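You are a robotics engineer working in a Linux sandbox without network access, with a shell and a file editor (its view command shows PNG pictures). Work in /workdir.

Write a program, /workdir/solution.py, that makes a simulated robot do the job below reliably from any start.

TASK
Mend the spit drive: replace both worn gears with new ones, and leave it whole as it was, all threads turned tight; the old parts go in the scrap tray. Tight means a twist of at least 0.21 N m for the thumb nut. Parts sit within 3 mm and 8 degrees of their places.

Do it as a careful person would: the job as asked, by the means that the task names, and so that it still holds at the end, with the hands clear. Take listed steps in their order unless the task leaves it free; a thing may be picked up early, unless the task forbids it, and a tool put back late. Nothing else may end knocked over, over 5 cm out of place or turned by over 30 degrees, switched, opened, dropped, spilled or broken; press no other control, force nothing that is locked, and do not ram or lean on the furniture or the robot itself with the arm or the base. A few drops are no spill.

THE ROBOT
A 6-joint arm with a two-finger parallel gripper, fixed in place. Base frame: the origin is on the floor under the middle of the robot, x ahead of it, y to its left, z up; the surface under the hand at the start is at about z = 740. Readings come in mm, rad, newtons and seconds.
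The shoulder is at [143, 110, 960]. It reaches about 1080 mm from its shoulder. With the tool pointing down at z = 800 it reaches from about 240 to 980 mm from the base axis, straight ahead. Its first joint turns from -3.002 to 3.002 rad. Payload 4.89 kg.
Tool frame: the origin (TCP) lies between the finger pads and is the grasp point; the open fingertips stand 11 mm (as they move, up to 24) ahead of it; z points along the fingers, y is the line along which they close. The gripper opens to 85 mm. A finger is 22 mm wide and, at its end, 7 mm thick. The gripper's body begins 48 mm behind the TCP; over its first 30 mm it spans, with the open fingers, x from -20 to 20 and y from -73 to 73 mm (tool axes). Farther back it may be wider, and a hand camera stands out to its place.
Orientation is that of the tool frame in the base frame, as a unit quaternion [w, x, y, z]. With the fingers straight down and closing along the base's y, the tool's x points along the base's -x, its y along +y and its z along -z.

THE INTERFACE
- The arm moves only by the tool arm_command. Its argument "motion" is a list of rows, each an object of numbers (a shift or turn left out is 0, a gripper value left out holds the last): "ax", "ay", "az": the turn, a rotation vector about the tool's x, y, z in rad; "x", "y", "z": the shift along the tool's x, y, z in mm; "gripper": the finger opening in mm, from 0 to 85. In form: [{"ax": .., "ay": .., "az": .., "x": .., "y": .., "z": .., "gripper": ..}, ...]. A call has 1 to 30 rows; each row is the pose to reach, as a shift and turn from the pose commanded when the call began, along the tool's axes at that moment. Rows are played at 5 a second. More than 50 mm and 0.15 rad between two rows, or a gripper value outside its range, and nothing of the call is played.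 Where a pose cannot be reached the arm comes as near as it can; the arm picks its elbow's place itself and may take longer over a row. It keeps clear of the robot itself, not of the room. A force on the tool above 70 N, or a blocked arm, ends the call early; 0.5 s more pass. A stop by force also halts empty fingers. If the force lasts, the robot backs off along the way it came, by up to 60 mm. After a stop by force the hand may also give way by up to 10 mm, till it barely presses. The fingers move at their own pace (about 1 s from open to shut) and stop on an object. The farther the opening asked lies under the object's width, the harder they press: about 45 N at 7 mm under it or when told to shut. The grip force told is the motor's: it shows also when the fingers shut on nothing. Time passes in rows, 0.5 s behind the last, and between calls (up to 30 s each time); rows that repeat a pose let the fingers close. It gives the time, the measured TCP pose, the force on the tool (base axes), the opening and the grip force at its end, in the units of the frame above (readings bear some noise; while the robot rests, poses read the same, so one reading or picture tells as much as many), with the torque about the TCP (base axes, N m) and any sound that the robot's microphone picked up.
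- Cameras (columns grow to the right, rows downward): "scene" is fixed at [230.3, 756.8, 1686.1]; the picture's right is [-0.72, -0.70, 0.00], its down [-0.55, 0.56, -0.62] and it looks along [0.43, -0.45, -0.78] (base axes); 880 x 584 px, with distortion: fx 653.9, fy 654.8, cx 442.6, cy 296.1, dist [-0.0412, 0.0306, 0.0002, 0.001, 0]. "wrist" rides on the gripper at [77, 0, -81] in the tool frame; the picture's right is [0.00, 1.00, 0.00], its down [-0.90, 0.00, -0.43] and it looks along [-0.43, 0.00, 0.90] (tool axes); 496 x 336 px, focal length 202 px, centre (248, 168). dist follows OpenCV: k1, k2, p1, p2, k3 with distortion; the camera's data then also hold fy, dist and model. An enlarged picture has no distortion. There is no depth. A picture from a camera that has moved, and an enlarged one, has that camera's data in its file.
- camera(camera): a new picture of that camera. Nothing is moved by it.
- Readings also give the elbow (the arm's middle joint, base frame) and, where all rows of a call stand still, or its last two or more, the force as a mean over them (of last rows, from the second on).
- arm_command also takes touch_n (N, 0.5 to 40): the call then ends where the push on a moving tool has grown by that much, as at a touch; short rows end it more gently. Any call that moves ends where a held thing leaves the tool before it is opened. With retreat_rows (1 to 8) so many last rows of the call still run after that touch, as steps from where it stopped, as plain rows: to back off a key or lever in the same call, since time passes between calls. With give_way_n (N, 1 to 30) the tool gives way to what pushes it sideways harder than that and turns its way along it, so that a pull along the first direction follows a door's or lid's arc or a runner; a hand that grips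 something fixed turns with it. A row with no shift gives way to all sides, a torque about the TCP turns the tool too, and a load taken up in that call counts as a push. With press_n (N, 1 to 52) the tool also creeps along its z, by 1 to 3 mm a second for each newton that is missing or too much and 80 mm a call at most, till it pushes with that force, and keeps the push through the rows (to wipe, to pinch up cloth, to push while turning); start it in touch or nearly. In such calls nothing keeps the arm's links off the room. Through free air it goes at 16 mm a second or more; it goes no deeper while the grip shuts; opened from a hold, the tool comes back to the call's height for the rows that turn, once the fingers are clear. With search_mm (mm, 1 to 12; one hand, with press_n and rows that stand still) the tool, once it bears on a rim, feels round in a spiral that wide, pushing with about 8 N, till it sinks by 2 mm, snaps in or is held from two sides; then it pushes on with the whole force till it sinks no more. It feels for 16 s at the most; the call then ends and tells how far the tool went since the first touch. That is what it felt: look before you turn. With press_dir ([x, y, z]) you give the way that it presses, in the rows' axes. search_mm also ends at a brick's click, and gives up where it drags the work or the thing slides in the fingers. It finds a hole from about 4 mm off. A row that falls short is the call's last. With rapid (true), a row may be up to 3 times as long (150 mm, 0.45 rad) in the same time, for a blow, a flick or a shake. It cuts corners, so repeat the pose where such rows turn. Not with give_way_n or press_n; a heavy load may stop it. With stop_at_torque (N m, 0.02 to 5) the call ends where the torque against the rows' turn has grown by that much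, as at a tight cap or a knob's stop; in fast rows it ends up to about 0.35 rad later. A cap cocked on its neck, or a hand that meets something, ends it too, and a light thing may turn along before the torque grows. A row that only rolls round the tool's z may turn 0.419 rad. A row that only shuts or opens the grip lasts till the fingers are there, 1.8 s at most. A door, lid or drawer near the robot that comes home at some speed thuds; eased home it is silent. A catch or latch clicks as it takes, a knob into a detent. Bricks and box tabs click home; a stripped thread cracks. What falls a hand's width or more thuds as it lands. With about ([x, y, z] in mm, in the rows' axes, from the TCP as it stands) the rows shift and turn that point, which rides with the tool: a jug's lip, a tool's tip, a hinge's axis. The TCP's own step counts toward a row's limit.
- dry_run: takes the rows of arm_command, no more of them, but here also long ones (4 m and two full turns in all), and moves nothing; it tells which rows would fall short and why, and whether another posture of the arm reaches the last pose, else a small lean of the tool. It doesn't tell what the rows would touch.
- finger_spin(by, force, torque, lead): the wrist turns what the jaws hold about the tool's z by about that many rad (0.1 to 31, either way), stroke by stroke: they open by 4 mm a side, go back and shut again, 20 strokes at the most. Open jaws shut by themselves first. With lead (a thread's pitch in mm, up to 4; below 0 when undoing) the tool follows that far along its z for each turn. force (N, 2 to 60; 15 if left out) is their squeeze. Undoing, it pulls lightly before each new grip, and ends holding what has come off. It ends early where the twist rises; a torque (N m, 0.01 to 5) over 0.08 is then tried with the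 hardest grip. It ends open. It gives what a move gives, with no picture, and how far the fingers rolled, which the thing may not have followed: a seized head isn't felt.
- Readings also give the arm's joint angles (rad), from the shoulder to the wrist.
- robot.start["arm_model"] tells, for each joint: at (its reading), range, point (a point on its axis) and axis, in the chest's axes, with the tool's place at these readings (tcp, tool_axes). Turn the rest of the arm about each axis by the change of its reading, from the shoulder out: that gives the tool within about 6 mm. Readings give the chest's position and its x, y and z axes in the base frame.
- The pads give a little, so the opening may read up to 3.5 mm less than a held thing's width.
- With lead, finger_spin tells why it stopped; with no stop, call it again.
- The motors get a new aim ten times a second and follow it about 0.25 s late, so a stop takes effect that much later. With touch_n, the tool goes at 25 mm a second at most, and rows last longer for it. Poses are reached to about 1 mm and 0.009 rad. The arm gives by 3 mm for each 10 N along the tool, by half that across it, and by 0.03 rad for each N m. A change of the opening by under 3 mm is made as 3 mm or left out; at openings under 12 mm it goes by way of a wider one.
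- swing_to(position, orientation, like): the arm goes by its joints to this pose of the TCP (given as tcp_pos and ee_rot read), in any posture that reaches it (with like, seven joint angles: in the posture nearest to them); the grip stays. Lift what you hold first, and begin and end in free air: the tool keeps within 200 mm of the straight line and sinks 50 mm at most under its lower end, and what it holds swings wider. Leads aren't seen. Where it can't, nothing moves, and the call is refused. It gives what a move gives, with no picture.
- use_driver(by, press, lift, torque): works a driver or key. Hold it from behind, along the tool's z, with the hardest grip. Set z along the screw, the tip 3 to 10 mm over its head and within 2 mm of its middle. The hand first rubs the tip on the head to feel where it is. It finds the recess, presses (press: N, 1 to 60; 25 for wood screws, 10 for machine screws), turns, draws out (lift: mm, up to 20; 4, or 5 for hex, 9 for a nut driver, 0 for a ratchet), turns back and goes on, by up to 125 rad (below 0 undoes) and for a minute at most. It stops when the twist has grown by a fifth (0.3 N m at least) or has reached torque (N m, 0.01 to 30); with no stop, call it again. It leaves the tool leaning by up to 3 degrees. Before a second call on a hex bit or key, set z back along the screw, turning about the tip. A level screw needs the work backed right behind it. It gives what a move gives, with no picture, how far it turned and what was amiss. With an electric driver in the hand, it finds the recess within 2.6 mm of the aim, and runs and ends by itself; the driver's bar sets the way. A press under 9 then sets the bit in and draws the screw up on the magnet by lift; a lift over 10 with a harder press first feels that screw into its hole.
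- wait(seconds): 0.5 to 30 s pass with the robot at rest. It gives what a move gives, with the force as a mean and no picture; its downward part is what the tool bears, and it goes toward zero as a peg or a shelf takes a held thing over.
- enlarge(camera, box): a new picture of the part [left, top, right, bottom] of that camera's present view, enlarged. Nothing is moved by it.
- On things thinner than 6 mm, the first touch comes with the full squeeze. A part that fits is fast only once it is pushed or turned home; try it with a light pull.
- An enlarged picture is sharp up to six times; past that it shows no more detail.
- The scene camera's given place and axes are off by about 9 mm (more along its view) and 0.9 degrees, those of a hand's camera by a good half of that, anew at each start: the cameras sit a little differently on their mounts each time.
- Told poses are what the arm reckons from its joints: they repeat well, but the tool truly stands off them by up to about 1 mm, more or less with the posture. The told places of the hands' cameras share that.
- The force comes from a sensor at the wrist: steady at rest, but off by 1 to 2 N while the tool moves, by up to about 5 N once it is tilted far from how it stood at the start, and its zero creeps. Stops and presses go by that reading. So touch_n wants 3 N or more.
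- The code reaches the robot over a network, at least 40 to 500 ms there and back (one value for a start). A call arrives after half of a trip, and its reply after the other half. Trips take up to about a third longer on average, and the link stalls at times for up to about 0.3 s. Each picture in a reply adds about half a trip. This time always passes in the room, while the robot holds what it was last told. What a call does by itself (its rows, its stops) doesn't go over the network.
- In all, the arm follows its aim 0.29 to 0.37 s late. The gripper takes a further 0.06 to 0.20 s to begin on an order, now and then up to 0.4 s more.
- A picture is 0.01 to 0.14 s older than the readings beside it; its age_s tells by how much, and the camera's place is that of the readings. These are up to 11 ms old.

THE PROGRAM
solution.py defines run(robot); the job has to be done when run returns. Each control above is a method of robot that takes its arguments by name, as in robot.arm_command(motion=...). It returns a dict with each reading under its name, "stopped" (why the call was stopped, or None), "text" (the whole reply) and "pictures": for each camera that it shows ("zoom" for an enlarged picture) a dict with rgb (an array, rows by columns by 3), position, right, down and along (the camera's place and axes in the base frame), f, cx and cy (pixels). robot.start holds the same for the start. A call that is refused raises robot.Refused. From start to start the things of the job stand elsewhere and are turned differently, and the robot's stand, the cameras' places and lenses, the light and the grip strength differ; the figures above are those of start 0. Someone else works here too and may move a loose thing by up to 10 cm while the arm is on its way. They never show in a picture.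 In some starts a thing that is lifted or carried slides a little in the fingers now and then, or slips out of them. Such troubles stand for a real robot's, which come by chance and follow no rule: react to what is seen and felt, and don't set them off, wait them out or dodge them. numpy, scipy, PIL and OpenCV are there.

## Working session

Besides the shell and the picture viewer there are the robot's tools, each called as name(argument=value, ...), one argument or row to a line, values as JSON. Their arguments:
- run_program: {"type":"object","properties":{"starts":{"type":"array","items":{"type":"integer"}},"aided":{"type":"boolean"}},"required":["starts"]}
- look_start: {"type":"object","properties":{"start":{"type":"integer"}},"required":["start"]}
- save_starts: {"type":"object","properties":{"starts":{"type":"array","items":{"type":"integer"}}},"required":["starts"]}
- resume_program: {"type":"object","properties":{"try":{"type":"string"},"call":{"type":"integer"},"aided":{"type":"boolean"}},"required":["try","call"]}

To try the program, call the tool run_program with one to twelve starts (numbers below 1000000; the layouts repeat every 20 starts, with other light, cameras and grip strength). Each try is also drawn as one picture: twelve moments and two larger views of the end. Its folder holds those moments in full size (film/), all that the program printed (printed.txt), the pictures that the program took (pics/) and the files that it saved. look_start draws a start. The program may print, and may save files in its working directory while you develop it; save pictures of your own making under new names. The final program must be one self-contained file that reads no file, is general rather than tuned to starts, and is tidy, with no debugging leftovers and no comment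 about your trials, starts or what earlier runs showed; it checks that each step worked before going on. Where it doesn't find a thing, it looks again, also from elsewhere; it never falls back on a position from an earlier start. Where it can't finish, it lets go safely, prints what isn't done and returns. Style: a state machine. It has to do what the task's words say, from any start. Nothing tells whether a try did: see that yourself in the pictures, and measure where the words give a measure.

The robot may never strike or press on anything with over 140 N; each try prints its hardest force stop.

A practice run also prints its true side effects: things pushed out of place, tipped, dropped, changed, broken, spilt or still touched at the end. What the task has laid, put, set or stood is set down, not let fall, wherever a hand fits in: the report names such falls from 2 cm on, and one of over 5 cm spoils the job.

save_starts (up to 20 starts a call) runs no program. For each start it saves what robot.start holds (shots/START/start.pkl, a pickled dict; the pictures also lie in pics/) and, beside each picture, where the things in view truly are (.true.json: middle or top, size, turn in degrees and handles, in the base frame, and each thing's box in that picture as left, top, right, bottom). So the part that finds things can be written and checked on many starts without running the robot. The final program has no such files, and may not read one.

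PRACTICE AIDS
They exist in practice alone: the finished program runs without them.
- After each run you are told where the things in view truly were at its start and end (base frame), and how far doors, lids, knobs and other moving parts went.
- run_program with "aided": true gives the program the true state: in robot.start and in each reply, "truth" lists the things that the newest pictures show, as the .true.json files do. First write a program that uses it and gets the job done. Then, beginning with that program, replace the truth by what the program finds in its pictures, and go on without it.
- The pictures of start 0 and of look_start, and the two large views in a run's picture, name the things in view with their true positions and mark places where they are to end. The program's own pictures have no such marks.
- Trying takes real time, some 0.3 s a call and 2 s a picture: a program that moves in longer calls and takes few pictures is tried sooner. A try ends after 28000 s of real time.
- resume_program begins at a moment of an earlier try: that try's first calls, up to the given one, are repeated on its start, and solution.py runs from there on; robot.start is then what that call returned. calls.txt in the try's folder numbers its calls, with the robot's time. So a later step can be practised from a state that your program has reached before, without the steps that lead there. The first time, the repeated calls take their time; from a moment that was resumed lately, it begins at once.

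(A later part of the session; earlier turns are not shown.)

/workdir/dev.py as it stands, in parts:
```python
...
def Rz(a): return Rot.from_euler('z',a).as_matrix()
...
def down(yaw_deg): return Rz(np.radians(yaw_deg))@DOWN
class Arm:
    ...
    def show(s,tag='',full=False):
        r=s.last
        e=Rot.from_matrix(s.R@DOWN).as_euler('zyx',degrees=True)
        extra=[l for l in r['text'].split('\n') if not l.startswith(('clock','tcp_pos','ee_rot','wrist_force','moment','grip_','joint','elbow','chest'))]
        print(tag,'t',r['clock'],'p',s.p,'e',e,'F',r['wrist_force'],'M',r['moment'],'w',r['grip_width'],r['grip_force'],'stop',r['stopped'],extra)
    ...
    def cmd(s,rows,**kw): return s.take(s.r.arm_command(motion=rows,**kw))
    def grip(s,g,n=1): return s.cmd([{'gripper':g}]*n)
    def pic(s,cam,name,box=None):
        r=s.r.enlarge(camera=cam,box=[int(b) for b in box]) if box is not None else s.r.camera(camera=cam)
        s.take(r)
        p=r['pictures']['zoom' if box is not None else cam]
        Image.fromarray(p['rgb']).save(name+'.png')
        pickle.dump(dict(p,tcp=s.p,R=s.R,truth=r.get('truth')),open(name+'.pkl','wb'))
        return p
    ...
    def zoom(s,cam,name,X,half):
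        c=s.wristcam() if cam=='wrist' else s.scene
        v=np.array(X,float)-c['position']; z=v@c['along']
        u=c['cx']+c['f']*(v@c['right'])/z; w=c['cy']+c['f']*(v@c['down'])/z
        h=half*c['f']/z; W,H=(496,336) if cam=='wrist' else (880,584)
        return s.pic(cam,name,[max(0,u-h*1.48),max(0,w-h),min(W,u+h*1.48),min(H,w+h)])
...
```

run_program(
  starts=[0,1,2,3],
  aided=true,
)

```text
start 0: the program ran to its end; ended at 34 s after 27 calls; force stops 0; side effects: none; picture: runs/013_start0/film.png
truly, at the start (base frame, mm): spit gear middle [735.0, 405.0, 770.0], turned -90.0 degrees; spit gear middle [735.0, 321.0, 770.0], turned -90.0 degrees; spit gear middle [735.0, 237.0, 770.0], turned -90.0 degrees; idler gear middle [731.0, 739.0, 752.0], turned 133.0 degrees; idler gear middle [639.0, 560.0, 752.0], turned 139.0 degrees; crank gear middle [734.0, 195.0, 773.0], turned -75.0 degrees; drive cover middle [735.0, 300.0, 787.0], turned -90.0 degrees; thumb nut middle [735.0, 454.0, 785.0], turned -90.0 degrees; thumb nut middle [735.0, 146.0, 785.0], turned -90.0 degrees; hand crank middle [711.0, 189.0, 814.0], turned -75.0 degrees; scrap tray top [700.0, -5.0, 744.0], turned -90.0 degrees; scrap tray middle [700.0, -5.0, 755.0], turned -90.0 degrees
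truly, at the end (base frame, mm): spit gear middle [735.0, 405.0, 770.0], turned -90.0 degrees; spit gear middle [735.0, 321.0, 770.0], turned -90.0 degrees; spit gear middle [735.0, 237.0, 770.0], turned -90.0 degrees; idler gear middle [731.0, 739.0, 752.0], turned 133.0 degrees; idler gear middle [639.0, 560.0, 752.0], turned 139.0 degrees; crank gear middle [734.0, 195.0, 773.0], turned -75.0 degrees; drive cover middle [735.0, 300.0, 787.0], turned -90.0 degrees; thumb nut middle [735.0, 454.0, 785.0], turned -90.0 degrees; thumb nut middle [735.0, 146.0, 785.0], turned -90.0 degrees; hand crank middle [711.0, 189.0, 814.0], turned -75.0 degrees; scrap tray top [700.0, -5.0, 744.0], turned -90.0 degrees; scrap tray middle [700.0, -5.0, 755.0], turned -90.0 degrees; leaflet middle [908.0, 183.0, 873.0], turned -92.0 degrees
1798476373.8055027
long t 4.0 err [ 0.7 -0.8 -0.6] [0. 0. 0.]
same t 5.9 err [-0.2 -0.1 -0.7] [0. 0. 0.]
same t 6.9 err [-0.1 -0.1 -0.7] [0. 0. 0.]
[0, 0, -30] t 7.9 err [-0.3  0.  -0.8] [0.   0.11 0.  ]
[0, 0, 30] t 9.0 err [-0.2 -0.2 -0.1] [ 0.   -0.11  0.  ]
[30, 0, 0] t 10.0 err [-0.3  0.1 -0.9] [0.   0.11 0.  ]
[-30, 0, 0] t 11.0 err [-0.2 -0.4 -1. ] [ 0.   -0.11  0.  ]
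[0, 30, 0] t 12.0 err [-0.5 -0.1 -0.8] [-0.11  0.    0.  ]
[0, -30, 0] t 13.0 err [-0.3 -0.1 -0.7] [0.11 0.   0.  ]
[0.5, 0, 0] t 14.1 err [-0.8  0.  -0.8] [0. 0. 0.]
[0.5, 0, 0] t 15.1 err [-0.3 -0.5 -0.9] [0. 0. 0.]
[-0.5, 0, 0] t 16.1 err [ 0.1 -0.5 -0.9] [0. 0. 0.]
[-0.5, 0, 0] t 17.1 err [-0.1  0.2 -0.6] [0. 0. 0.]
[0, 0.5, 0] t 18.1 err [-0.1 -0.3 -0.5] [0. 0. 0.]
[0, 0.5, 0] t 19.1 err [-0.1 -0.8 -0.5] [0. 0. 0.]
[0, -0.5, 0] t 20.1 err [-0.1 -0.3 -0.5] [0. 0. 0.]
[0, -0.5, 0] t 21.1 err [-0.1  0.2 -0.5] [0. 0. 0.]
[0, 0, -3] t 22.1 err [-0.3  0.1 -0.3] [0. 0. 0.]
[0, 0, -3] t 23.1 err [-0.2  0.3 -0.7] [0. 0. 0.]
[0, 0, -3] t 24.1 err [-0.1  0.  -0.5] [0. 0. 0.]
[0, 0, -3] t 25.0 err [-0.1  0.2 -0.5] [0. 0. 0.]
[0, 0, 3] t 26.0 err [-0.2  0.1 -0.3] [0. 0. 0.]
slow t 28.2 err [-0.7 -0.4 -0.3] [0. 0. 0.]
yaw t 30.0 err [-0.2  0.  -0.1] [0.   0.   0.04]
yaw t 31.8 err [-0.2  0.   0. ] [0.   0.   0.11]
roll+z t 33.4 p [559.8 250.1 870.3] e [-94.13   0.16   0.01] F [0.3, 0.2, -0.6] M [-0.03, 0.04, -0.01] w 85.3 0.1 stop None []
row 1 steps farther than a row can; nothing moved
1798476413.145352

start 1: the program ran to its end; ended at 29 s after 27 calls; force stops 0; side effects: none; picture: runs/013_start1/film.png
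truly, at the start (base frame, mm): spit gear middle [735.0, 355.0, 770.0], turned -90.0 degrees; spit gear middle [735.0, 271.0, 770.0], turned -90.0 degrees; spit gear middle [735.0, 187.0, 770.0], turned -90.0 degrees; idler gear middle [578.0, 437.0, 752.0], turned 6.0 degrees; idler gear middle [876.0, 427.0, 752.0], turned -129.0 degrees; crank gear middle [734.0, 145.0, 773.0], turned -75.0 degrees; drive cover middle [735.0, 250.0, 787.0], turned -90.0 degrees; thumb nut middle [735.0, 404.0, 785.0], turned -90.0 degrees; thumb nut middle [735.0, 96.0, 785.0], turned -90.0 degrees; hand crank middle [711.0, 139.0, 814.0], turned -75.0 degrees; scrap tray top [700.0, -55.0, 744.0], turned -90.0 degrees; scrap tray middle [700.0, -55.0, 755.0], turned -90.0 degrees; leaflet middle [926.0, 131.0, 873.0], turned -97.0 degrees
truly, at the end (base frame, mm): spit gear middle [735.0, 355.0, 770.0], turned -90.0 degrees; spit gear middle [735.0, 271.0, 770.0], turned -90.0 degrees; spit gear middle [735.0, 187.0, 770.0], turned -90.0 degrees; idler gear middle [578.0, 437.0, 752.0], turned 6.0 degrees; idler gear middle [876.0, 427.0, 752.0], turned -129.0 degrees; crank gear middle [734.0, 145.0, 773.0], turned -75.0 degrees; drive cover middle [735.0, 250.0, 787.0], turned -90.0 degrees; thumb nut middle [735.0, 404.0, 785.0], turned -90.0 degrees; thumb nut middle [735.0, 96.0, 785.0], turned -90.0 degrees; hand crank middle [711.0, 139.0, 814.0], turned -75.0 degrees; scrap tray top [700.0, -55.0, 744.0], turned -90.0 degrees; scrap tray middle [700.0, -55.0, 755.0], turned -90.0 degrees; leaflet middle [926.0, 131.0, 873.0], turned -97.0 degrees
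1798476371.5466132
long t 1.9 err [0.5 0.1 0. ] [-0.23  0.    0.  ]
same t 2.9 err [0.5 0.1 0.1] [ 0.   -0.11  0.  ]
same t 3.8 err [0.5 0.1 0.1] [0. 0. 0.]
[0, 0, -30] t 4.8 err [-0.1  0.   0. ] [0. 0. 0.]
[0, 0, 30] t 5.7 err [0.1 0.1 0.3] [ 0.   -0.11  0.  ]
[30, 0, 0] t 6.6 err [ 0.4 -0.3  0.1] [0.   0.11 0.  ]
[-30, 0, 0] t 7.6 err [ 0.4 -0.3  0.1] [ 0.   -0.23  0.  ]
[0, 30, 0] t 8.5 err [0.5 0.3 0. ] [-0.11  0.    0.  ]
[0, -30, 0] t 9.4 err [0.6 0.3 0. ] [ 0.11 -0.11  0.  ]
[0.5, 0, 0] t 10.4 err [ 0.   0.4 -0.1] [0. 0. 0.]
[0.5, 0, 0] t 11.3 err [ 0.9 -0.2  0.2] [0. 0. 0.]
[-0.5, 0, 0] t 12.3 err [ 0.4 -0.5  0.2] [ 0.   -0.11  0.  ]
[-0.5, 0, 0] t 13.2 err [0.5 0.5 0.1] [ 0.   -0.11  0.  ]
[0, 0.5, 0] t 14.2 err [ 0.5 -0.1  0.1] [0. 0. 0.]
[0, 0.5, 0] t 15.1 err [ 0.5 -0.6  0.1] [0. 0. 0.]
[0, -0.5, 0] t 16.0 err [ 0.5 -0.1  0.1] [0. 0. 0.]
[0, -0.5, 0] t 17.0 err [0.5 0.5 0.1] [0. 0. 0.]
[0, 0, -3] t 17.9 err [0.5 0.5 0.4] [0. 0. 0.]
[0, 0, -3] t 18.8 err [0.3 0.2 0.1] [0. 0. 0.]
[0, 0, -3] t 19.8 err [ 0.4  0.4 -0.1] [0. 0. 0.]
[0, 0, -3] t 20.7 err [ 0.3  0.6 -0.1] [0. 0. 0.]
[0, 0, 3] t 21.6 err [0.2 0.5 0. ] [0. 0. 0.]
slow t 23.8 err [0.7 0.3 0.1] [0. 0. 0.]
yaw t 25.5 err [0.7 0.3 0.3] [ 0.    0.   -0.08]
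yaw t 27.2 err [0.7 0.3 0.3] [0. 0. 0.]
roll+z t 28.8 p [560.4 250.1 870.9] e [-94.13   0.    -0.  ] F [0.4, -0.1, 0.3] M [0.02, 0.05, 0.0] w 85.2 0.0 stop None []
row 1 steps farther than a row can; nothing moved
1798476402.46303

start 2: the program ran to its end; ended at 30 s after 27 calls; force stops 0; side effects: none; picture: runs/013_start2/film.png
truly, at the start (base frame, mm): spit gear middle [685.0, 405.0, 770.0], turned -90.0 degrees; spit gear middle [685.0, 321.0, 770.0], turned -90.0 degrees; spit gear middle [685.0, 237.0, 770.0], turned -90.0 degrees; idler gear middle [776.0, 354.0, 752.0], turned 48.0 degrees; idler gear middle [597.0, 601.0, 752.0], turned -34.0 degrees; crank gear middle [684.0, 195.0, 773.0], turned -75.0 degrees; drive cover middle [685.0, 300.0, 787.0], turned -90.0 degrees; thumb nut middle [685.0, 454.0, 785.0], turned -90.0 degrees; thumb nut middle [685.0, 146.0, 785.0], turned -90.0 degrees; hand crank middle [661.0, 189.0, 814.0], turned -75.0 degrees; scrap tray top [635.0, 65.0, 744.0], turned 140.0 degrees
truly, at the end (base frame, mm): spit gear middle [685.0, 405.0, 770.0], turned -90.0 degrees; spit gear middle [685.0, 321.0, 770.0], turned -90.0 degrees; spit gear middle [685.0, 237.0, 770.0], turned -90.0 degrees; idler gear middle [776.0, 354.0, 752.0], turned 48.0 degrees; idler gear middle [597.0, 601.0, 752.0], turned -34.0 degrees; crank gear middle [684.0, 195.0, 773.0], turned -75.0 degrees; drive cover middle [685.0, 300.0, 787.0], turned -90.0 degrees; thumb nut middle [685.0, 454.0, 785.0], turned -90.0 degrees; thumb nut middle [685.0, 146.0, 785.0], turned -90.0 degrees; hand crank middle [661.0, 189.0, 814.0], turned -75.0 degrees; scrap tray top [635.0, 65.0, 744.0], turned 140.0 degrees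; scrap tray middle [635.0, 65.0, 755.0], turned 140.0 degrees; leaflet middle [940.0, 307.0, 873.0], turned -86.0 degrees
1798476373.8492942
long t 3.0 err [ 0.4 -0.8 -0.6] [0.   0.23 0.11]
same t 4.0 err [-0.1 -0.5 -0.6] [0.   0.   0.11]
same t 4.9 err [-0.1 -0.5 -0.6] [0.   0.11 0.11]
[0, 0, -30] t 5.9 err [-0.1 -0.4 -0.1] [-0.11  0.11  0.11]
[0, 0, 30] t 6.8 err [-0.1 -0.5 -0.3] [0.   0.   0.11]
[30, 0, 0] t 7.8 err [-0.6 -0.2 -0.8] [-0.11  0.23  0.11]
[-30, 0, 0] t 8.8 err [-0.1  0.   0.2] [ 0.   -0.11  0.11]
[0, 30, 0] t 9.7 err [-0.3 -0.7 -0.2] [-0.11  0.11  0.11]
[0, -30, 0] t 10.7 err [-0.1 -0.2 -0.2] [0.11 0.   0.11]
[0.5, 0, 0] t 11.6 err [-0.7 -0.2 -0.3] [0.   0.11 0.11]
[0.5, 0, 0] t 12.6 err [-0.2 -0.3 -0.3] [0.   0.11 0.11]
[-0.5, 0, 0] t 13.5 err [ 0.2 -0.1 -0.2] [0.   0.11 0.11]
[-0.5, 0, 0] t 14.5 err [-0.1 -0.9 -0.1] [0.   0.11 0.11]
[0, 0.5, 0] t 15.5 err [-0.7 -0.5 -0.2] [0.   0.11 0.11]
[0, 0.5, 0] t 16.4 err [ 0.  -0.3 -0.2] [0.   0.11 0.11]
[0, -0.5, 0] t 17.4 err [ 0.   0.1 -0.3] [0.   0.11 0.11]
[0, -0.5, 0] t 18.3 err [-0.6  0.1 -0.1] [0.   0.11 0.11]
[0, 0, -3] t 19.3 err [-0.9  0.  -0.1] [0.   0.11 0.11]
[0, 0, -3] t 20.3 err [-0.3 -0.7  0. ] [0.   0.11 0.11]
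[0, 0, -3] t 21.2 err [-0.3 -0.7 -0.2] [0.   0.11 0.11]
[0, 0, -3] t 22.2 err [ 0.  -0.7 -0.4] [0.   0.11 0.11]
[0, 0, 3] t 23.1 err [-0.2 -0.6 -0.3] [0.   0.11 0.11]
slow t 25.3 err [-0.3  0.2 -0.2] [-0.11  0.11  0.11]
yaw t 27.0 err [-0.3 -0.2 -0.1] [-0.02  0.11 -0.08]
yaw t 28.8 err [-0.3 -0.2  0. ] [ 0.    0.11 -0.11]
roll+z t 30.3 p [559.9 249.6 870.1] e [-94.21   0.08  -0.08] F [-0.3, -0.1, -0.1] M [0.0, -0.03, -0.02] w 85.1 0.0 stop None []
row 1 steps farther than a row can; nothing moved
1798476412.7465355

start 3: the program ran to its end; ended at 36 s after 27 calls; force stops 0; side effects: none; picture: runs/013_start3/film.png
truly, at the start (base frame, mm): spit gear middle [635.0, 605.0, 770.0], turned -90.0 degrees; spit gear middle [635.0, 521.0, 770.0], turned -90.0 degrees; spit gear middle [635.0, 437.0, 770.0], turned -90.0 degrees; idler gear middle [656.0, 742.0, 752.0], turned -132.0 degrees; idler gear middle [464.0, 554.0, 752.0], turned -135.0 degrees; crank gear middle [634.0, 395.0, 773.0], turned -75.0 degrees; drive cover middle [635.0, 500.0, 787.0], turned -90.0 degrees; thumb nut middle [635.0, 654.0, 785.0], turned -90.0 degrees; thumb nut middle [635.0, 346.0, 785.0], turned -90.0 degrees; hand crank middle [611.0, 389.0, 814.0], turned -75.0 degrees; scrap tray top [584.0, 269.0, 744.0], turned -20.0 degrees; scrap tray middle [584.0, 269.0, 755.0], turned -20.0 degrees
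truly, at the end (base frame, mm): spit gear middle [635.0, 605.0, 770.0], turned -90.0 degrees; spit gear middle [635.0, 521.0, 770.0], turned -90.0 degrees; spit gear middle [635.0, 437.0, 770.0], turned -90.0 degrees; idler gear middle [656.0, 742.0, 752.0], turned -132.0 degrees; idler gear middle [464.0, 554.0, 752.0], turned -135.0 degrees; crank gear middle [634.0, 395.0, 773.0], turned -75.0 degrees; drive cover middle [635.0, 500.0, 787.0], turned -90.0 degrees; thumb nut middle [635.0, 654.0, 785.0], turned -90.0 degrees; thumb nut middle [635.0, 346.0, 785.0], turned -90.0 degrees; hand crank middle [611.0, 389.0, 814.0], turned -75.0 degrees; scrap tray top [584.0, 269.0, 744.0], turned -20.0 degrees; scrap tray middle [584.0, 269.0, 755.0], turned -20.0 degrees; leaflet middle [889.0, 492.0, 873.0], turned -78.0 degrees
1798476373.11143
long t 2.0 err [-0.1 -0.2  0.1] [0.   0.23 0.  ]
same t 3.1 err [-0.3  0.1 -0.4] [0. 0. 0.]
same t 4.3 err [-0.3  0.1 -0.4] [0. 0. 0.]
[0, 0, -30] t 5.5 err [-0.6  0.1  0. ] [0.   0.11 0.  ]
[0, 0, 30] t 6.7 err [-0.5  0.1 -0.2] [0. 0. 0.]
[30, 0, 0] t 7.8 err [-0.5 -0.2 -0.7] [0.   0.23 0.  ]
[-30, 0, 0] t 9.0 err [ 0.2 -0.1 -0.2] [ 0.   -0.11  0.  ]
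[0, 30, 0] t 10.2 err [-0.1  0.1 -0.2] [-0.11  0.11  0.  ]
[0, -30, 0] t 11.3 err [ 0.1  0.3 -0.4] [0.11 0.   0.  ]
[0.5, 0, 0] t 12.5 err [-0.4  0.5 -0.4] [0. 0. 0.]
[0.5, 0, 0] t 13.7 err [-0.2 -0.3  0.1] [0. 0. 0.]
[-0.5, 0, 0] t 14.9 err [ 0.3 -0.3  0. ] [0. 0. 0.]
[-0.5, 0, 0] t 16.1 err [-0.5  0.1 -0.2] [0. 0. 0.]
[0, 0.5, 0] t 17.3 err [-0.5 -0.4 -0.2] [0. 0. 0.]
[0, 0.5, 0] t 18.6 err [-0.3  0.4  0. ] [0. 0. 0.]
[0, -0.5, 0] t 19.8 err [0.4 0.  0.1] [0. 0. 0.]
[0, -0.5, 0] t 21.0 err [-0.4  0.1 -0.1] [0. 0. 0.]
[0, 0, -3] t 22.1 err [-0.3  0.   0.2] [0.   0.11 0.  ]
[0, 0, -3] t 23.3 err [-0.3  0.1 -0.1] [0.   0.11 0.  ]
[0, 0, -3] t 24.6 err [-0.4  0.1 -0.4] [0.   0.11 0.  ]
[0, 0, -3] t 25.7 err [-0.4  0.  -0.3] [0. 0. 0.]
[0, 0, 3] t 26.9 err [-0.4  0.1  0.1] [0. 0. 0.]
slow t 29.2 err [-0.2  0.2  0.1] [0.   0.11 0.  ]
yaw t 31.2 err [-0.2  0.2  0.2] [0.11 0.02 0.04]
yaw t 33.2 err [-0.2  0.2  0.2] [0.   0.   0.11]
roll+z t 35.0 p [559.9 249.9 869.8] e [-94.21   0.17  -0.16] F [0.0, 0.0, -0.2] M [0.02, 0.01, 0.0] w 85.1 0.1 stop None []
row 1 steps farther than a row can; nothing moved
1798476408.7927434
```

```bash
cd /workdir; ls runs; for r in runs/01[3-6]*; do head -1 $r/printed.txt; tail -1 $r/printed.txt; done; head -14 runs/013*/printed.txt; stat -c '%y %n' runs/01[3-6]*/film runs/01[3-6]*/pics
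```

```text
002_start4
003_start4
004_start4
005_start4
006_start4
007_start4
008_start4
009_start4
010_start4
011_start4
012_start4
013_start0
013_start1
013_start2
013_start3
1798476373.8055027
1798476413.145352
1798476371.5466132
1798476402.46303
1798476373.8492942
1798476412.7465355
1798476373.11143
1798476408.7927434
==> runs/013_start0/printed.txt <==
1798476373.8055027
long t 4.0 err [ 0.7 -0.8 -0.6] [0. 0. 0.]
same t 5.9 err [-0.2 -0.1 -0.7] [0. 0. 0.]
same t 6.9 err [-0.1 -0.1 -0.7] [0. 0. 0.]
[0, 0, -30] t 7.9 err [-0.3  0.  -0.8] [0.   0.11 0.  ]
[0, 0, 30] t 9.0 err [-0.2 -0.2 -0.1] [ 0.   -0.11  0.  ]
[30, 0, 0] t 10.0 err [-0.3  0.1 -0.9] [0.   0.11 0.  ]
[-30, 0, 0] t 11.0 err [-0.2 -0.4 -1. ] [ 0.   -0.11  0.  ]
[0, 30, 0] t 12.0 err [-0.5 -0.1 -0.8] [-0.11  0.    0.  ]
[0, -30, 0] t 13.0 err [-0.3 -0.1 -0.7] [0.11 0.   0.  ]
[0.5, 0, 0] t 14.1 err [-0.8  0.  -0.8] [0. 0. 0.]
[0.5, 0, 0] t 15.1 err [-0.3 -0.5 -0.9] [0. 0. 0.]
[-0.5, 0, 0] t 16.1 err [ 0.1 -0.5 -0.9] [0. 0. 0.]
[-0.5, 0, 0] t 17.1 err [-0.1  0.2 -0.6] [0. 0. 0.]

==> runs/013_start1/printed.txt <==
1798476371.5466132
long t 1.9 err [0.5 0.1 0. ] [-0.23  0.    0.  ]
same t 2.9 err [0.5 0.1 0.1] [ 0.   -0.11  0.  ]
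same t 3.8 err [0.5 0.1 0.1] [0. 0. 0.]
[0, 0, -30] t 4.8 err [-0.1  0.   0. ] [0. 0. 0.]
[0, 0, 30] t 5.7 err [0.1 0.1 0.3] [ 0.   -0.11  0.  ]
[30, 0, 0] t 6.6 err [ 0.4 -0.3  0.1] [0.   0.11 0.  ]
[-30, 0, 0] t 7.6 err [ 0.4 -0.3  0.1] [ 0.   -0.23  0.  ]
[0, 30, 0] t 8.5 err [0.5 0.3 0. ] [-0.11  0.    0.  ]
[0, -30, 0] t 9.4 err [0.6 0.3 0. ] [ 0.11 -0.11  0.  ]
[0.5, 0, 0] t 10.4 err [ 0.   0.4 -0.1] [0. 0. 0.]
[0.5, 0, 0] t 11.3 err [ 0.9 -0.2  0.2] [0. 0. 0.]
[-0.5, 0, 0] t 12.3 err [ 0.4 -0.5  0.2] [ 0.   -0.11  0.  ]
[-0.5, 0, 0] t 13.2 err [0.5 0.5 0.1] [ 0.   -0.11  0.  ]

==> runs/013_start2/printed.txt <==
1798476373.8492942
long t 3.0 err [ 0.4 -0.8 -0.6] [0.   0.23 0.11]
same t 4.0 err [-0.1 -0.5 -0.6] [0.   0.   0.11]
same t 4.9 err [-0.1 -0.5 -0.6] [0.   0.11 0.11]
[0, 0, -30] t 5.9 err [-0.1 -0.4 -0.1] [-0.11  0.11  0.11]
[0, 0, 30] t 6.8 err [-0.1 -0.5 -0.3] [0.   0.   0.11]
[30, 0, 0] t 7.8 err [-0.6 -0.2 -0.8] [-0.11  0.23  0.11]
[-30, 0, 0] t 8.8 err [-0.1  0.   0.2] [ 0.   -0.11  0.11]
[0, 30, 0] t 9.7 err [-0.3 -0.7 -0.2] [-0.11  0.11  0.11]
[0, -30, 0] t 10.7 err [-0.1 -0.2 -0.2] [0.11 0.   0.11]
[0.5, 0, 0] t 11.6 err [-0.7 -0.2 -0.3] [0.   0.11 0.11]
[0.5, 0, 0] t 12.6 err [-0.2 -0.3 -0.3] [0.   0.11 0.11]
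[-0.5, 0, 0] t 13.5 err [ 0.2 -0.1 -0.2] [0.   0.11 0.11]
[-0.5, 0, 0] t 14.5 err [-0.1 -0.9 -0.1] [0.   0.11 0.11]

==> runs/013_start3/printed.txt <==
1798476373.11143
long t 2.0 err [-0.1 -0.2  0.1] [0.   0.23 0.  ]
same t 3.1 err [-0.3  0.1 -0.4] [0. 0. 0.]
same t 4.3 err [-0.3  0.1 -0.4] [0. 0. 0.]
[0, 0, -30] t 5.5 err [-0.6  0.1  0. ] [0.   0.11 0.  ]
[0, 0, 30] t 6.7 err [-0.5  0.1 -0.2] [0. 0. 0.]
[30, 0, 0] t 7.8 err [-0.5 -0.2 -0.7] [0.   0.23 0.  ]
[-30, 0, 0] t 9.0 err [ 0.2 -0.1 -0.2] [ 0.   -0.11  0.  ]
[0, 30, 0] t 10.2 err [-0.1  0.1 -0.2] [-0.11  0.11  0.  ]
[0, -30, 0] t 11.3 err [ 0.1  0.3 -0.4] [0.11 0.   0.  ]
[0.5, 0, 0] t 12.5 err [-0.4  0.5 -0.4] [0. 0. 0.]
[0.5, 0, 0] t 13.7 err [-0.2 -0.3  0.1] [0. 0. 0.]
[-0.5, 0, 0] t 14.9 err [ 0.3 -0.3  0. ] [0. 0. 0.]
[-0.5, 0, 0] t 16.1 err [-0.5  0.1 -0.2] [0. 0. 0.]
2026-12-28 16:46:58.131158451 +0000 runs/013_start0/film
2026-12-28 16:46:50.355158800 +0000 runs/013_start1/film
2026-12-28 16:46:57.623158474 +0000 runs/013_start2/film
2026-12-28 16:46:55.211158582 +0000 runs/013_start3/film
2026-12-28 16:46:13.183014547 +0000 runs/013_start0/pics
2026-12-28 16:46:10.386461200 +0000 runs/013_start1/pics
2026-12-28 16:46:13.289676112 +0000 runs/013_start2/pics
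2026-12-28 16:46:12.466680922 +0000 runs/013_start3/pics
```

```bash
cd /workdir
cat > solution.py <<'EOF'
import sys,time; sys.path.insert(0,'/workdir')
from dev import *
import builtins
LOG=None
def run(robot):
    f=open('log.txt','w')
    import dev
    def pr(*x): builtins.print(*x,file=f,flush=True)
    dev.print=pr
    a=Arm(robot); cp,cR=a.p.copy(),a.R.copy()
    T=robot.start['truth']
    cov=[t for t in T if t['name']=='drive cover'][0]; psi=cov['yaw']+90
    O=np.array([*cov['centre'][:2],0.]); Rd=Rz(np.radians(cov['yaw']))
    L=lambda x,y,z: O+Rd@[x,y,0]+[0,0,z]
    def mv(p,yaw,g=None,step=45,tag='',hold=0,**kw):
        nonlocal cp,cR
        R=down(psi+yaw); p=np.array(p,float)
        d=cR.T@(p-cp); rv=Rot.from_matrix(cR.T@R).as_rotvec()
        n=max(1,int(np.ceil(max(np.linalg.norm(d)/step,np.linalg.norm(rv)/0.14))))
        rows=[dict(zip(('x','y','z','ax','ay','az'),map(float,np.r_[d,rv]*min(k,n)/n))) for k in range(1,n+1+hold)]
        if g is not None:
            for r in rows: r['gripper']=g
        a.cmd(rows,**kw); cp,cR=p,R
        if a.last['stopped']: cp,cR=a.p.copy(),a.R.copy()
        a.show(tag)
    def near(name,p):
        c=[t for t in a.truth if t['name']==name]
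        return min(c,key=lambda t:np.linalg.norm(np.array(t['centre'][:2])-p[:2])) if c else None
    def rel(name):
        t=near(name,a.p)
        if t: pr('   REL',name,a.R.T@(t['centre']-a.p),t['yaw'],t['tilt'],t['centre'])
    gears=[np.array(t['centre']) for t in T if t['name']=='idler gear']
    mv(L(-180,-150,1020),0,g=85); a.pic('wrist','ov0')
    mv(L(150,-150,1020),0); a.pic('wrist','ov1'); a.pic('scene','sc1')
    for k,yaw in enumerate((-80,0,80)):
        mv(L(-21,0,880),yaw); a.zoom('wrist','cal%d'%k,L(-21,0,785),95)
    mv(L(105,0,870),15,g=45); a.zoom('wrist','crank0',L(110,-22,815),45)
    mv(L(105,0,814),15,step=15,touch_n=8); a.grip(10); a.show('grip')
    mv(L(105,0,850),15,step=6); a.zoom('wrist','crank1',a.p+a.R@[20,0,0],35); rel('hand crank')
    mv(L(60,-200,850),15,tag='carry'); a.zoom('wrist','crank2',a.p+a.R@[20,0,0],35); rel('hand crank')
    mv(L(60,-200,780),15); mv(L(60,-200,755),15,step=3,touch_n=4); a.grip(45); mv(L(60,-200,850),15); a.pic('wrist','crank3'); a.zoom('wrist','crank4',L(66,-225,760),50); rel('hand crank')
    mv(L(154,0,850),0); a.zoom('wrist','nut0',L(154,0,790),25)
    for i,g in enumerate(gears):
        mv([g[0],g[1],880],0,g=30); a.pic('wrist','gw%d'%i); t=near('idler gear',g); pr('gear',g,t)
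        g=np.array(t['centre'])
        mv([g[0],g[1],825],0); a.zoom('wrist','gh%d'%i,g,35); pr(near('idler gear',g))
        mv([g[0],g[1],777],0,step=12,touch_n=8); a.grip(0); a.show('grip')
        mv([g[0],g[1],850],0); a.zoom('wrist','gi%d'%i,a.p+[0,0,-22],28); rel('idler gear')
        for k,(x,y) in enumerate(((-63,0),(-250,-150),(-63,0),(-200+100*i,-300))):
            mv(L(x,y,850),0,tag='carry')
            if k==2: a.zoom('wrist','gj%d'%i,a.p+[0,0,-22],28)
            rel('idler gear')
        mv(L(x,y,790),0); mv(L(x,y,768),0,step=3,touch_n=4); a.grip(30); mv(L(x,y,880),0)
    t=[t for t in a.truth+T if t['name']=='scrap tray']
    c=np.array(t[0].get('centre',t[0].get('top'))) if t else L(305,-35,0)
    mv([c[0],c[1],880],0); a.pic('wrist','tray'); a.pic('scene','sc2')
EOF
```

```text
(no output)
```

run_program(
  starts=[1,2,5,6,8,11,12,15,17,18,19,3],
  aided=true,
)

```text
start 1: the program ran to its end; ended at 96 s after 64 calls; force stops 0; side effects: none; picture: runs/014_start1/film.png
truly, at the start (base frame, mm): spit gear middle [735.0, 355.0, 770.0], turned -90.0 degrees; spit gear middle [735.0, 271.0, 770.0], turned -90.0 degrees; spit gear middle [735.0, 187.0, 770.0], turned -90.0 degrees; idler gear middle [578.0, 437.0, 752.0], turned 6.0 degrees; idler gear middle [876.0, 427.0, 752.0], turned -129.0 degrees; crank gear middle [734.0, 145.0, 773.0], turned -75.0 degrees; drive cover middle [735.0, 250.0, 787.0], turned -90.0 degrees; thumb nut middle [735.0, 404.0, 785.0], turned -90.0 degrees; thumb nut middle [735.0, 96.0, 785.0], turned -90.0 degrees; hand crank middle [711.0, 139.0, 814.0], turned -75.0 degrees; scrap tray top [700.0, -55.0, 744.0], turned -90.0 degrees; scrap tray middle [700.0, -55.0, 755.0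], turned -90.0 degrees; leaflet middle [926.0, 131.0, 873.0], turned -97.0 degrees
truly, at the end (base frame, mm): spit gear middle [735.0, 355.0, 770.0], turned -90.0 degrees; spit gear middle [735.0, 271.0, 770.0], turned -90.0 degrees; spit gear middle [735.0, 187.0, 770.0], turned -90.0 degrees; idler gear middle [435.0, 450.0, 752.0], turned 6.0 degrees; idler gear middle [436.0, 349.0, 752.0], turned -131.0 degrees; crank gear middle [735.0, 145.0, 773.0], turned -77.0 degrees; drive cover middle [735.0, 250.0, 787.0], turned -90.0 degrees; thumb nut middle [735.0, 404.0, 785.0], turned -90.0 degrees; thumb nut middle [735.0, 96.0, 785.0], turned -90.0 degrees; hand crank middle [506.0, 183.0, 762.0], turned -75.0 degrees; scrap tray top [700.0, -55.0, 744.0], turned -90.0 degrees; scrap tray middle [700.0, -55.0, 755.0], turned -90.0 degrees; leaflet middle [926.0, 131.0, 873.0], turned -97.0 degrees

start 2: the program ran to its end; ended at 90 s after 64 calls; force stops 0; side effects: none; picture: runs/014_start2/film.png
truly, at the start (base frame, mm): spit gear middle [685.0, 405.0, 770.0], turned -90.0 degrees; spit gear middle [685.0, 321.0, 770.0], turned -90.0 degrees; spit gear middle [685.0, 237.0, 770.0], turned -90.0 degrees; idler gear middle [776.0, 354.0, 752.0], turned 48.0 degrees; idler gear middle [597.0, 601.0, 752.0], turned -34.0 degrees; crank gear middle [684.0, 195.0, 773.0], turned -75.0 degrees; drive cover middle [685.0, 300.0, 787.0], turned -90.0 degrees; thumb nut middle [685.0, 454.0, 785.0], turned -90.0 degrees; thumb nut middle [685.0, 146.0, 785.0], turned -90.0 degrees; hand crank middle [661.0, 189.0, 814.0], turned -75.0 degrees; scrap tray top [635.0, 65.0, 744.0], turned 140.0 degrees
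truly, at the end (base frame, mm): spit gear middle [685.0, 405.0, 770.0], turned -90.0 degrees; spit gear middle [685.0, 321.0, 770.0], turned -90.0 degrees; spit gear middle [685.0, 237.0, 770.0], turned -90.0 degrees; idler gear middle [386.0, 500.0, 752.0], turned 49.0 degrees; idler gear middle [557.0, 681.0, 752.0], turned -37.0 degrees; crank gear middle [685.0, 195.0, 773.0], turned -78.0 degrees; drive cover middle [685.0, 300.0, 787.0], turned -90.0 degrees; thumb nut middle [685.0, 454.0, 785.0], turned -90.0 degrees; thumb nut middle [685.0, 146.0, 785.0], turned -90.0 degrees; hand crank middle [456.0, 232.0, 762.0], turned -76.0 degrees; scrap tray top [635.0, 65.0, 744.0], turned 140.0 degrees; scrap tray middle [635.0, 65.0, 755.0], turned 140.0 degrees; leaflet middle [940.0, 307.0, 873.0], turned -86.0 degrees

start 5: the program ran to its end; ended at 92 s after 64 calls; force stops 0; side effects: none; picture: runs/014_start5/film.png
truly, at the start (base frame, mm): spit gear middle [685.0, 355.0, 770.0], turned -90.0 degrees; spit gear middle [685.0, 271.0, 770.0], turned -90.0 degrees; spit gear middle [685.0, 187.0, 770.0], turned -90.0 degrees; idler gear middle [740.0, 449.0, 752.0], turned 102.0 degrees; idler gear middle [762.0, 298.0, 752.0], turned -170.0 degrees; crank gear middle [684.0, 145.0, 773.0], turned -75.0 degrees; drive cover middle [685.0, 250.0, 787.0], turned -90.0 degrees; thumb nut middle [685.0, 404.0, 785.0], turned -90.0 degrees; thumb nut middle [685.0, 96.0, 785.0], turned -90.0 degrees; hand crank middle [661.0, 139.0, 814.0], turned -75.0 degrees; scrap tray top [650.0, -55.0, 744.0], turned -90.0 degrees; scrap tray middle [650.0, -55.0, 755.0], turned -90.0 degrees
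truly, at the end (base frame, mm): spit gear middle [685.0, 355.0, 770.0], turned -90.0 degrees; spit gear middle [685.0, 271.0, 770.0], turned -90.0 degrees; spit gear middle [685.0, 187.0, 770.0], turned -90.0 degrees; idler gear middle [386.0, 450.0, 752.0], turned 103.0 degrees; idler gear middle [773.0, 378.0, 752.0], turned -172.0 degrees; crank gear middle [685.0, 145.0, 773.0], turned -77.0 degrees; drive cover middle [685.0, 250.0, 787.0], turned -90.0 degrees; thumb nut middle [685.0, 404.0, 785.0], turned -90.0 degrees; thumb nut middle [685.0, 96.0, 785.0], turned -90.0 degrees; hand crank middle [456.0, 179.0, 762.0], turned -62.0 degrees; scrap tray top [650.0, -55.0, 744.0], turned -90.0 degrees; scrap tray middle [650.0, -55.0, 755.0], turned -90.0 degrees; leaflet middle [936.0, 140.0, 873.0], turned -79.0 degrees

start 6: the program ran to its end; ended at 102 s after 64 calls; force stops 0; side effects: none; picture: runs/014_start6/film.png
truly, at the start (base frame, mm): spit gear middle [877.0, -162.0, 770.0], turned -135.0 degrees; spit gear middle [818.0, -222.0, 770.0], turned -135.0 degrees; spit gear middle [758.0, -281.0, 770.0], turned -135.0 degrees; idler gear middle [804.0, -51.0, 752.0], turned 32.0 degrees; idler gear middle [913.0, 40.0, 752.0], turned -109.0 degrees; crank gear middle [728.0, -310.0, 773.0], turned -120.0 degrees; drive cover middle [803.0, -237.0, 787.0], turned -135.0 degrees; thumb nut middle [912.0, -128.0, 785.0], turned -135.0 degrees; thumb nut middle [694.0, -345.0, 785.0], turned -135.0 degrees; hand crank middle [707.0, -299.0, 814.0], turned -120.0 degrees; scrap tray top [562.0, -428.0, 744.0], turned -135.0 degrees; scrap tray middle [562.0, -428.0, 755.0], turned -135.0 degrees
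truly, at the end (base frame, mm): spit gear middle [877.0, -162.0, 770.0], turned -135.0 degrees; spit gear middle [818.0, -222.0, 770.0], turned -135.0 degrees; spit gear middle [758.0, -281.0, 770.0], turned -135.0 degrees; idler gear middle [732.0, 117.0, 752.0], turned 31.0 degrees; idler gear middle [662.0, 46.0, 752.0], turned -110.0 degrees; crank gear middle [728.0, -311.0, 773.0], turned -123.0 degrees; drive cover middle [803.0, -237.0, 787.0], turned -135.0 degrees; thumb nut middle [912.0, -128.0, 785.0], turned -135.0 degrees; thumb nut middle [694.0, -345.0, 785.0], turned -135.0 degrees; hand crank middle [592.0, -123.0, 762.0], turned -120.0 degrees; scrap tray top [562.0, -428.0, 744.0], turned -135.0 degrees; scrap tray middle [562.0, -428.0, 755.0], turned -135.0 degrees

start 8: the program ran to its end; ended at 109 s after 64 calls; force stops 0; side effects: none; picture: runs/014_start8/film.png
truly, at the start (base frame, mm): spit gear middle [685.0, 305.0, 770.0], turned -90.0 degrees; spit gear middle [685.0, 221.0, 770.0], turned -90.0 degrees; spit gear middle [685.0, 137.0, 770.0], turned -90.0 degrees; idler gear middle [678.0, 472.0, 752.0], turned -128.0 degrees; idler gear middle [529.0, 456.0, 752.0], turned -25.0 degrees; crank gear middle [684.0, 95.0, 773.0], turned -75.0 degrees; drive cover middle [685.0, 200.0, 787.0], turned -90.0 degrees; thumb nut middle [685.0, 354.0, 785.0], turned -90.0 degrees; thumb nut middle [685.0, 46.0, 785.0], turned -90.0 degrees; hand crank middle [661.0, 89.0, 814.0], turned -75.0 degrees; scrap tray top [650.0, -105.0, 744.0], turned -90.0 degrees; scrap tray middle [650.0, -105.0, 755.0], turned -90.0 degrees
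truly, at the end (base frame, mm): spit gear middle [685.0, 305.0, 770.0], turned -90.0 degrees; spit gear middle [685.0, 221.0, 770.0], turned -90.0 degrees; spit gear middle [685.0, 137.0, 770.0], turned -90.0 degrees; idler gear middle [673.0, 473.0, 752.0], turned -97.0 degrees; idler gear middle [385.0, 300.0, 752.0], turned -25.0 degrees; crank gear middle [685.0, 95.0, 773.0], turned -77.0 degrees; drive cover middle [685.0, 200.0, 787.0], turned -90.0 degrees; thumb nut middle [685.0, 354.0, 785.0], turned -90.0 degrees; thumb nut middle [685.0, 46.0, 785.0], turned -90.0 degrees; hand crank middle [456.0, 132.0, 762.0], turned -75.0 degrees; scrap tray top [650.0, -105.0, 744.0], turned -90.0 degrees; scrap tray middle [650.0, -105.0, 755.0], turned -90.0 degrees

start 11: the program ran to its end; ended at 91 s after 64 calls; force stops 0; side effects: none; picture: runs/014_start11/film.png
truly, at the start (base frame, mm): spit gear middle [635.0, 405.0, 770.0], turned -90.0 degrees; spit gear middle [635.0, 321.0, 770.0], turned -90.0 degrees; spit gear middle [635.0, 237.0, 770.0], turned -90.0 degrees; idler gear middle [506.0, 199.0, 752.0], turned 72.0 degrees; idler gear middle [623.0, 579.0, 752.0], turned -57.0 degrees; crank gear middle [634.0, 195.0, 773.0], turned -75.0 degrees; drive cover middle [635.0, 300.0, 787.0], turned -90.0 degrees; thumb nut middle [635.0, 454.0, 785.0], turned -90.0 degrees; thumb nut middle [635.0, 146.0, 785.0], turned -90.0 degrees; hand crank middle [611.0, 189.0, 814.0], turned -75.0 degrees; scrap tray top [589.0, 66.0, 744.0], turned 155.0 degrees; scrap tray middle [589.0, 66.0, 755.0], turned 155.0 degrees
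truly, at the end (base frame, mm): spit gear middle [635.0, 405.0, 770.0], turned -90.0 degrees; spit gear middle [635.0, 321.0, 770.0], turned -90.0 degrees; spit gear middle [635.0, 237.0, 770.0], turned -90.0 degrees; idler gear middle [336.0, 501.0, 752.0], turned 70.0 degrees; idler gear middle [336.0, 400.0, 752.0], turned -58.0 degrees; crank gear middle [635.0, 195.0, 773.0], turned -78.0 degrees; drive cover middle [635.0, 300.0, 787.0], turned -90.0 degrees; thumb nut middle [635.0, 454.0, 785.0], turned -90.0 degrees; thumb nut middle [635.0, 146.0, 785.0], turned -90.0 degrees; hand crank middle [406.0, 231.0, 762.0], turned -75.0 degrees; scrap tray top [589.0, 66.0, 744.0], turned 155.0 degrees; scrap tray middle [589.0, 66.0, 755.0], turned 155.0 degrees; leaflet middle [855.0, 275.0, 873.0], turned -102.0 degrees

start 12: the program ran to its end; ended at 91 s after 64 calls; force stops 0; side effects: none; picture: runs/014_start12/film.png
truly, at the start (base frame, mm): spit gear middle [735.0, 455.0, 770.0], turned -90.0 degrees; spit gear middle [735.0, 371.0, 770.0], turned -90.0 degrees; spit gear middle [735.0, 287.0, 770.0], turned -90.0 degrees; idler gear middle [463.0, 641.0, 752.0], turned 76.0 degrees; idler gear middle [637.0, 607.0, 752.0], turned -66.0 degrees; crank gear middle [734.0, 245.0, 773.0], turned -75.0 degrees; drive cover middle [735.0, 350.0, 787.0], turned -90.0 degrees; thumb nut middle [735.0, 504.0, 785.0], turned -90.0 degrees; thumb nut middle [735.0, 196.0, 785.0], turned -90.0 degrees; hand crank middle [711.0, 239.0, 814.0], turned -75.0 degrees; scrap tray top [607.0, 234.0, 744.0], turned -129.0 degrees; scrap tray middle [607.0, 234.0, 755.0], turned -129.0 degrees
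truly, at the end (base frame, mm): spit gear middle [735.0, 455.0, 770.0], turned -90.0 degrees; spit gear middle [735.0, 371.0, 770.0], turned -90.0 degrees; spit gear middle [735.0, 287.0, 770.0], turned -90.0 degrees; idler gear middle [435.0, 550.0, 752.0], turned 75.0 degrees; idler gear middle [434.0, 450.0, 752.0], turned -66.0 degrees; crank gear middle [735.0, 245.0, 773.0], turned -77.0 degrees; drive cover middle [735.0, 350.0, 787.0], turned -90.0 degrees; thumb nut middle [735.0, 504.0, 785.0], turned -90.0 degrees; thumb nut middle [735.0, 196.0, 785.0], turned -90.0 degrees; hand crank middle [506.0, 282.0, 762.0], turned -74.0 degrees; scrap tray top [607.0, 234.0, 744.0], turned -129.0 degrees; scrap tray middle [607.0, 234.0, 755.0], turned -129.0 degrees; leaflet middle [953.0, 411.0, 873.0], turned -89.0 degrees

start 15: the program ran to its end; ended at 85 s after 64 calls; force stops 0; side effects: none; picture: runs/014_start15/film.png
truly, at the start (base frame, mm): spit gear middle [635.0, 355.0, 770.0], turned -90.0 degrees; spit gear middle [635.0, 271.0, 770.0], turned -90.0 degrees; spit gear middle [635.0, 187.0, 770.0], turned -90.0 degrees; idler gear middle [724.0, 570.0, 752.0], turned -176.0 degrees; idler gear middle [488.0, 365.0, 752.0], turned -109.0 degrees; crank gear middle [634.0, 145.0, 773.0], turned -75.0 degrees; drive cover middle [635.0, 250.0, 787.0], turned -90.0 degrees; thumb nut middle [635.0, 404.0, 785.0], turned -90.0 degrees; thumb nut middle [635.0, 96.0, 785.0], turned -90.0 degrees; hand crank middle [611.0, 139.0, 814.0], turned -75.0 degrees; scrap tray top [600.0, -55.0, 744.0], turned -90.0 degrees
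truly, at the end (base frame, mm): spit gear middle [635.0, 355.0, 770.0], turned -90.0 degrees; spit gear middle [635.0, 271.0, 770.0], turned -90.0 degrees; spit gear middle [635.0, 187.0, 770.0], turned -89.0 degrees; idler gear middle [335.0, 350.0, 752.0], turned -110.0 degrees; crank gear middle [635.0, 145.0, 773.0], turned -78.0 degrees; drive cover middle [635.0, 250.0, 787.0], turned -90.0 degrees; thumb nut middle [635.0, 96.0, 785.0], turned -90.0 degrees; scrap tray top [600.0, -55.0, 744.0], turned -90.0 degrees; scrap tray middle [600.0, -55.0, 755.0], turned -90.0 degrees; leaflet middle [860.0, 309.0, 873.0], turned -82.0 degrees

start 17: the program ran to its end; ended at 90 s after 64 calls; force stops 0; side effects: none; picture: runs/014_start17/film.png
truly, at the start (base frame, mm): spit gear middle [685.0, 355.0, 770.0], turned -90.0 degrees; spit gear middle [685.0, 271.0, 770.0], turned -90.0 degrees; spit gear middle [685.0, 187.0, 770.0], turned -90.0 degrees; idler gear middle [519.0, 562.0, 752.0], turned -39.0 degrees; idler gear middle [801.0, 321.0, 752.0], turned 36.0 degrees; crank gear middle [684.0, 145.0, 773.0], turned -75.0 degrees; drive cover middle [685.0, 250.0, 787.0], turned -90.0 degrees; thumb nut middle [685.0, 404.0, 785.0], turned -90.0 degrees; thumb nut middle [685.0, 96.0, 785.0], turned -90.0 degrees; hand crank middle [661.0, 139.0, 814.0], turned -75.0 degrees; scrap tray top [650.0, -55.0, 744.0], turned -90.0 degrees
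truly, at the end (base frame, mm): spit gear middle [685.0, 355.0, 770.0], turned -90.0 degrees; spit gear middle [685.0, 271.0, 770.0], turned -90.0 degrees; spit gear middle [685.0, 187.0, 770.0], turned -90.0 degrees; idler gear middle [385.0, 450.0, 752.0], turned -39.0 degrees; idler gear middle [385.0, 350.0, 752.0], turned 36.0 degrees; crank gear middle [685.0, 145.0, 773.0], turned -78.0 degrees; drive cover middle [685.0, 250.0, 787.0], turned -90.0 degrees; thumb nut middle [685.0, 96.0, 785.0], turned -90.0 degrees; hand crank middle [455.0, 181.0, 762.0], turned -68.0 degrees; scrap tray top [650.0, -55.0, 744.0], turned -90.0 degrees; scrap tray middle [650.0, -55.0, 755.0], turned -90.0 degrees; leaflet middle [962.0, 213.0, 873.0], turned -90.0 degrees

start 18: the program ran to its end; ended at 96 s after 64 calls; force stops 0; side effects: none; picture: runs/014_start18/film.png
truly, at the start (base frame, mm): spit gear middle [635.0, 355.0, 770.0], turned -90.0 degrees; spit gear middle [635.0, 271.0, 770.0], turned -90.0 degrees; spit gear middle [635.0, 187.0, 770.0], turned -90.0 degrees; idler gear middle [696.0, 439.0, 752.0], turned 81.0 degrees; idler gear middle [368.0, 361.0, 752.0], turned -86.0 degrees; crank gear middle [634.0, 145.0, 773.0], turned -75.0 degrees; drive cover middle [635.0, 250.0, 787.0], turned -90.0 degrees; thumb nut middle [635.0, 404.0, 785.0], turned -90.0 degrees; thumb nut middle [635.0, 96.0, 785.0], turned -90.0 degrees; hand crank middle [611.0, 139.0, 814.0], turned -75.0 degrees; scrap tray top [600.0, -55.0, 744.0], turned -90.0 degrees; scrap tray middle [600.0, -55.0, 755.0], turned -90.0 degrees; leaflet middle [863.0, 232.0, 873.0], turned -90.0 degrees
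truly, at the end (base frame, mm): spit gear middle [635.0, 355.0, 770.0], turned -90.0 degrees; spit gear middle [635.0, 271.0, 770.0], turned -90.0 degrees; spit gear middle [635.0, 187.0, 770.0], turned -90.0 degrees; idler gear middle [334.0, 350.0, 752.0], turned -85.0 degrees; crank gear middle [635.0, 145.0, 773.0], turned -78.0 degrees; drive cover middle [635.0, 250.0, 787.0], turned -90.0 degrees; thumb nut middle [635.0, 404.0, 785.0], turned -90.0 degrees; thumb nut middle [635.0, 96.0, 785.0], turned -90.0 degrees; hand crank middle [406.0, 182.0, 762.0], turned -75.0 degrees; scrap tray top [600.0, -55.0, 744.0], turned -90.0 degrees; scrap tray middle [600.0, -55.0, 755.0], turned -90.0 degrees; leaflet middle [863.0, 232.0, 873.0], turned -90.0 degrees

start 19: the program ran to its end; ended at 98 s after 64 calls; force stops 0; side effects: none; picture: runs/014_start19/film.png
truly, at the start (base frame, mm): spit gear middle [735.0, 405.0, 770.0], turned -90.0 degrees; spit gear middle [735.0, 321.0, 770.0], turned -90.0 degrees; spit gear middle [735.0, 237.0, 770.0], turned -90.0 degrees; idler gear middle [750.0, 553.0, 752.0], turned -10.0 degrees; idler gear middle [602.0, 339.0, 752.0], turned -156.0 degrees; crank gear middle [734.0, 195.0, 773.0], turned -75.0 degrees; drive cover middle [735.0, 300.0, 787.0], turned -90.0 degrees; thumb nut middle [735.0, 454.0, 785.0], turned -90.0 degrees; thumb nut middle [735.0, 146.0, 785.0], turned -90.0 degrees; hand crank middle [711.0, 189.0, 814.0], turned -75.0 degrees; scrap tray top [700.0, -5.0, 744.0], turned -90.0 degrees
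truly, at the end (base frame, mm): spit gear middle [735.0, 405.0, 770.0], turned -90.0 degrees; spit gear middle [735.0, 321.0, 770.0], turned -90.0 degrees; spit gear middle [735.0, 237.0, 770.0], turned -90.0 degrees; idler gear middle [436.0, 501.0, 752.0], turned -10.0 degrees; idler gear middle [435.0, 399.0, 752.0], turned -156.0 degrees; crank gear middle [735.0, 195.0, 773.0], turned -79.0 degrees; drive cover middle [735.0, 300.0, 787.0], turned -90.0 degrees; thumb nut middle [735.0, 454.0, 785.0], turned -90.0 degrees; thumb nut middle [735.0, 146.0, 785.0], turned -90.0 degrees; hand crank middle [506.0, 233.0, 762.0], turned -74.0 degrees; scrap tray top [700.0, -5.0, 744.0], turned -90.0 degrees; scrap tray middle [700.0, -5.0, 755.0], turned -90.0 degrees

start 3: the program ran to its end; ended at 113 s after 64 calls; force stops 1, the hardest at 70 N; side effects: none; picture: runs/014_start3/film.png
truly, at the start (base frame, mm): spit gear middle [635.0, 605.0, 770.0], turned -90.0 degrees; spit gear middle [635.0, 521.0, 770.0], turned -90.0 degrees; spit gear middle [635.0, 437.0, 770.0], turned -90.0 degrees; idler gear middle [656.0, 742.0, 752.0], turned -132.0 degrees; idler gear middle [464.0, 554.0, 752.0], turned -135.0 degrees; crank gear middle [634.0, 395.0, 773.0], turned -75.0 degrees; drive cover middle [635.0, 500.0, 787.0], turned -90.0 degrees; thumb nut middle [635.0, 654.0, 785.0], turned -90.0 degrees; thumb nut middle [635.0, 346.0, 785.0], turned -90.0 degrees; hand crank middle [611.0, 389.0, 814.0], turned -75.0 degrees; scrap tray top [584.0, 269.0, 744.0], turned -20.0 degrees; scrap tray middle [584.0, 269.0, 755.0], turned -20.0 degrees
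truly, at the end (base frame, mm): spit gear middle [635.0, 605.0, 770.0], turned -90.0 degrees; spit gear middle [635.0, 521.0, 770.0], turned -90.0 degrees; spit gear middle [635.0, 437.0, 770.0], turned -90.0 degrees; idler gear middle [656.0, 742.0, 752.0], turned -132.0 degrees; idler gear middle [335.0, 605.0, 752.0], turned -135.0 degrees; crank gear middle [635.0, 395.0, 773.0], turned -78.0 degrees; drive cover middle [635.0, 500.0, 787.0], turned -90.0 degrees; thumb nut middle [635.0, 654.0, 785.0], turned -90.0 degrees; thumb nut middle [635.0, 346.0, 785.0], turned -90.0 degrees; hand crank middle [404.0, 435.0, 762.0], turned -86.0 degrees; scrap tray top [584.0, 269.0, 744.0], turned -20.0 degrees; scrap tray middle [584.0, 269.0, 755.0], turned -20.0 degrees; leaflet middle [889.0, 492.0, 873.0], turned -78.0 degrees
```

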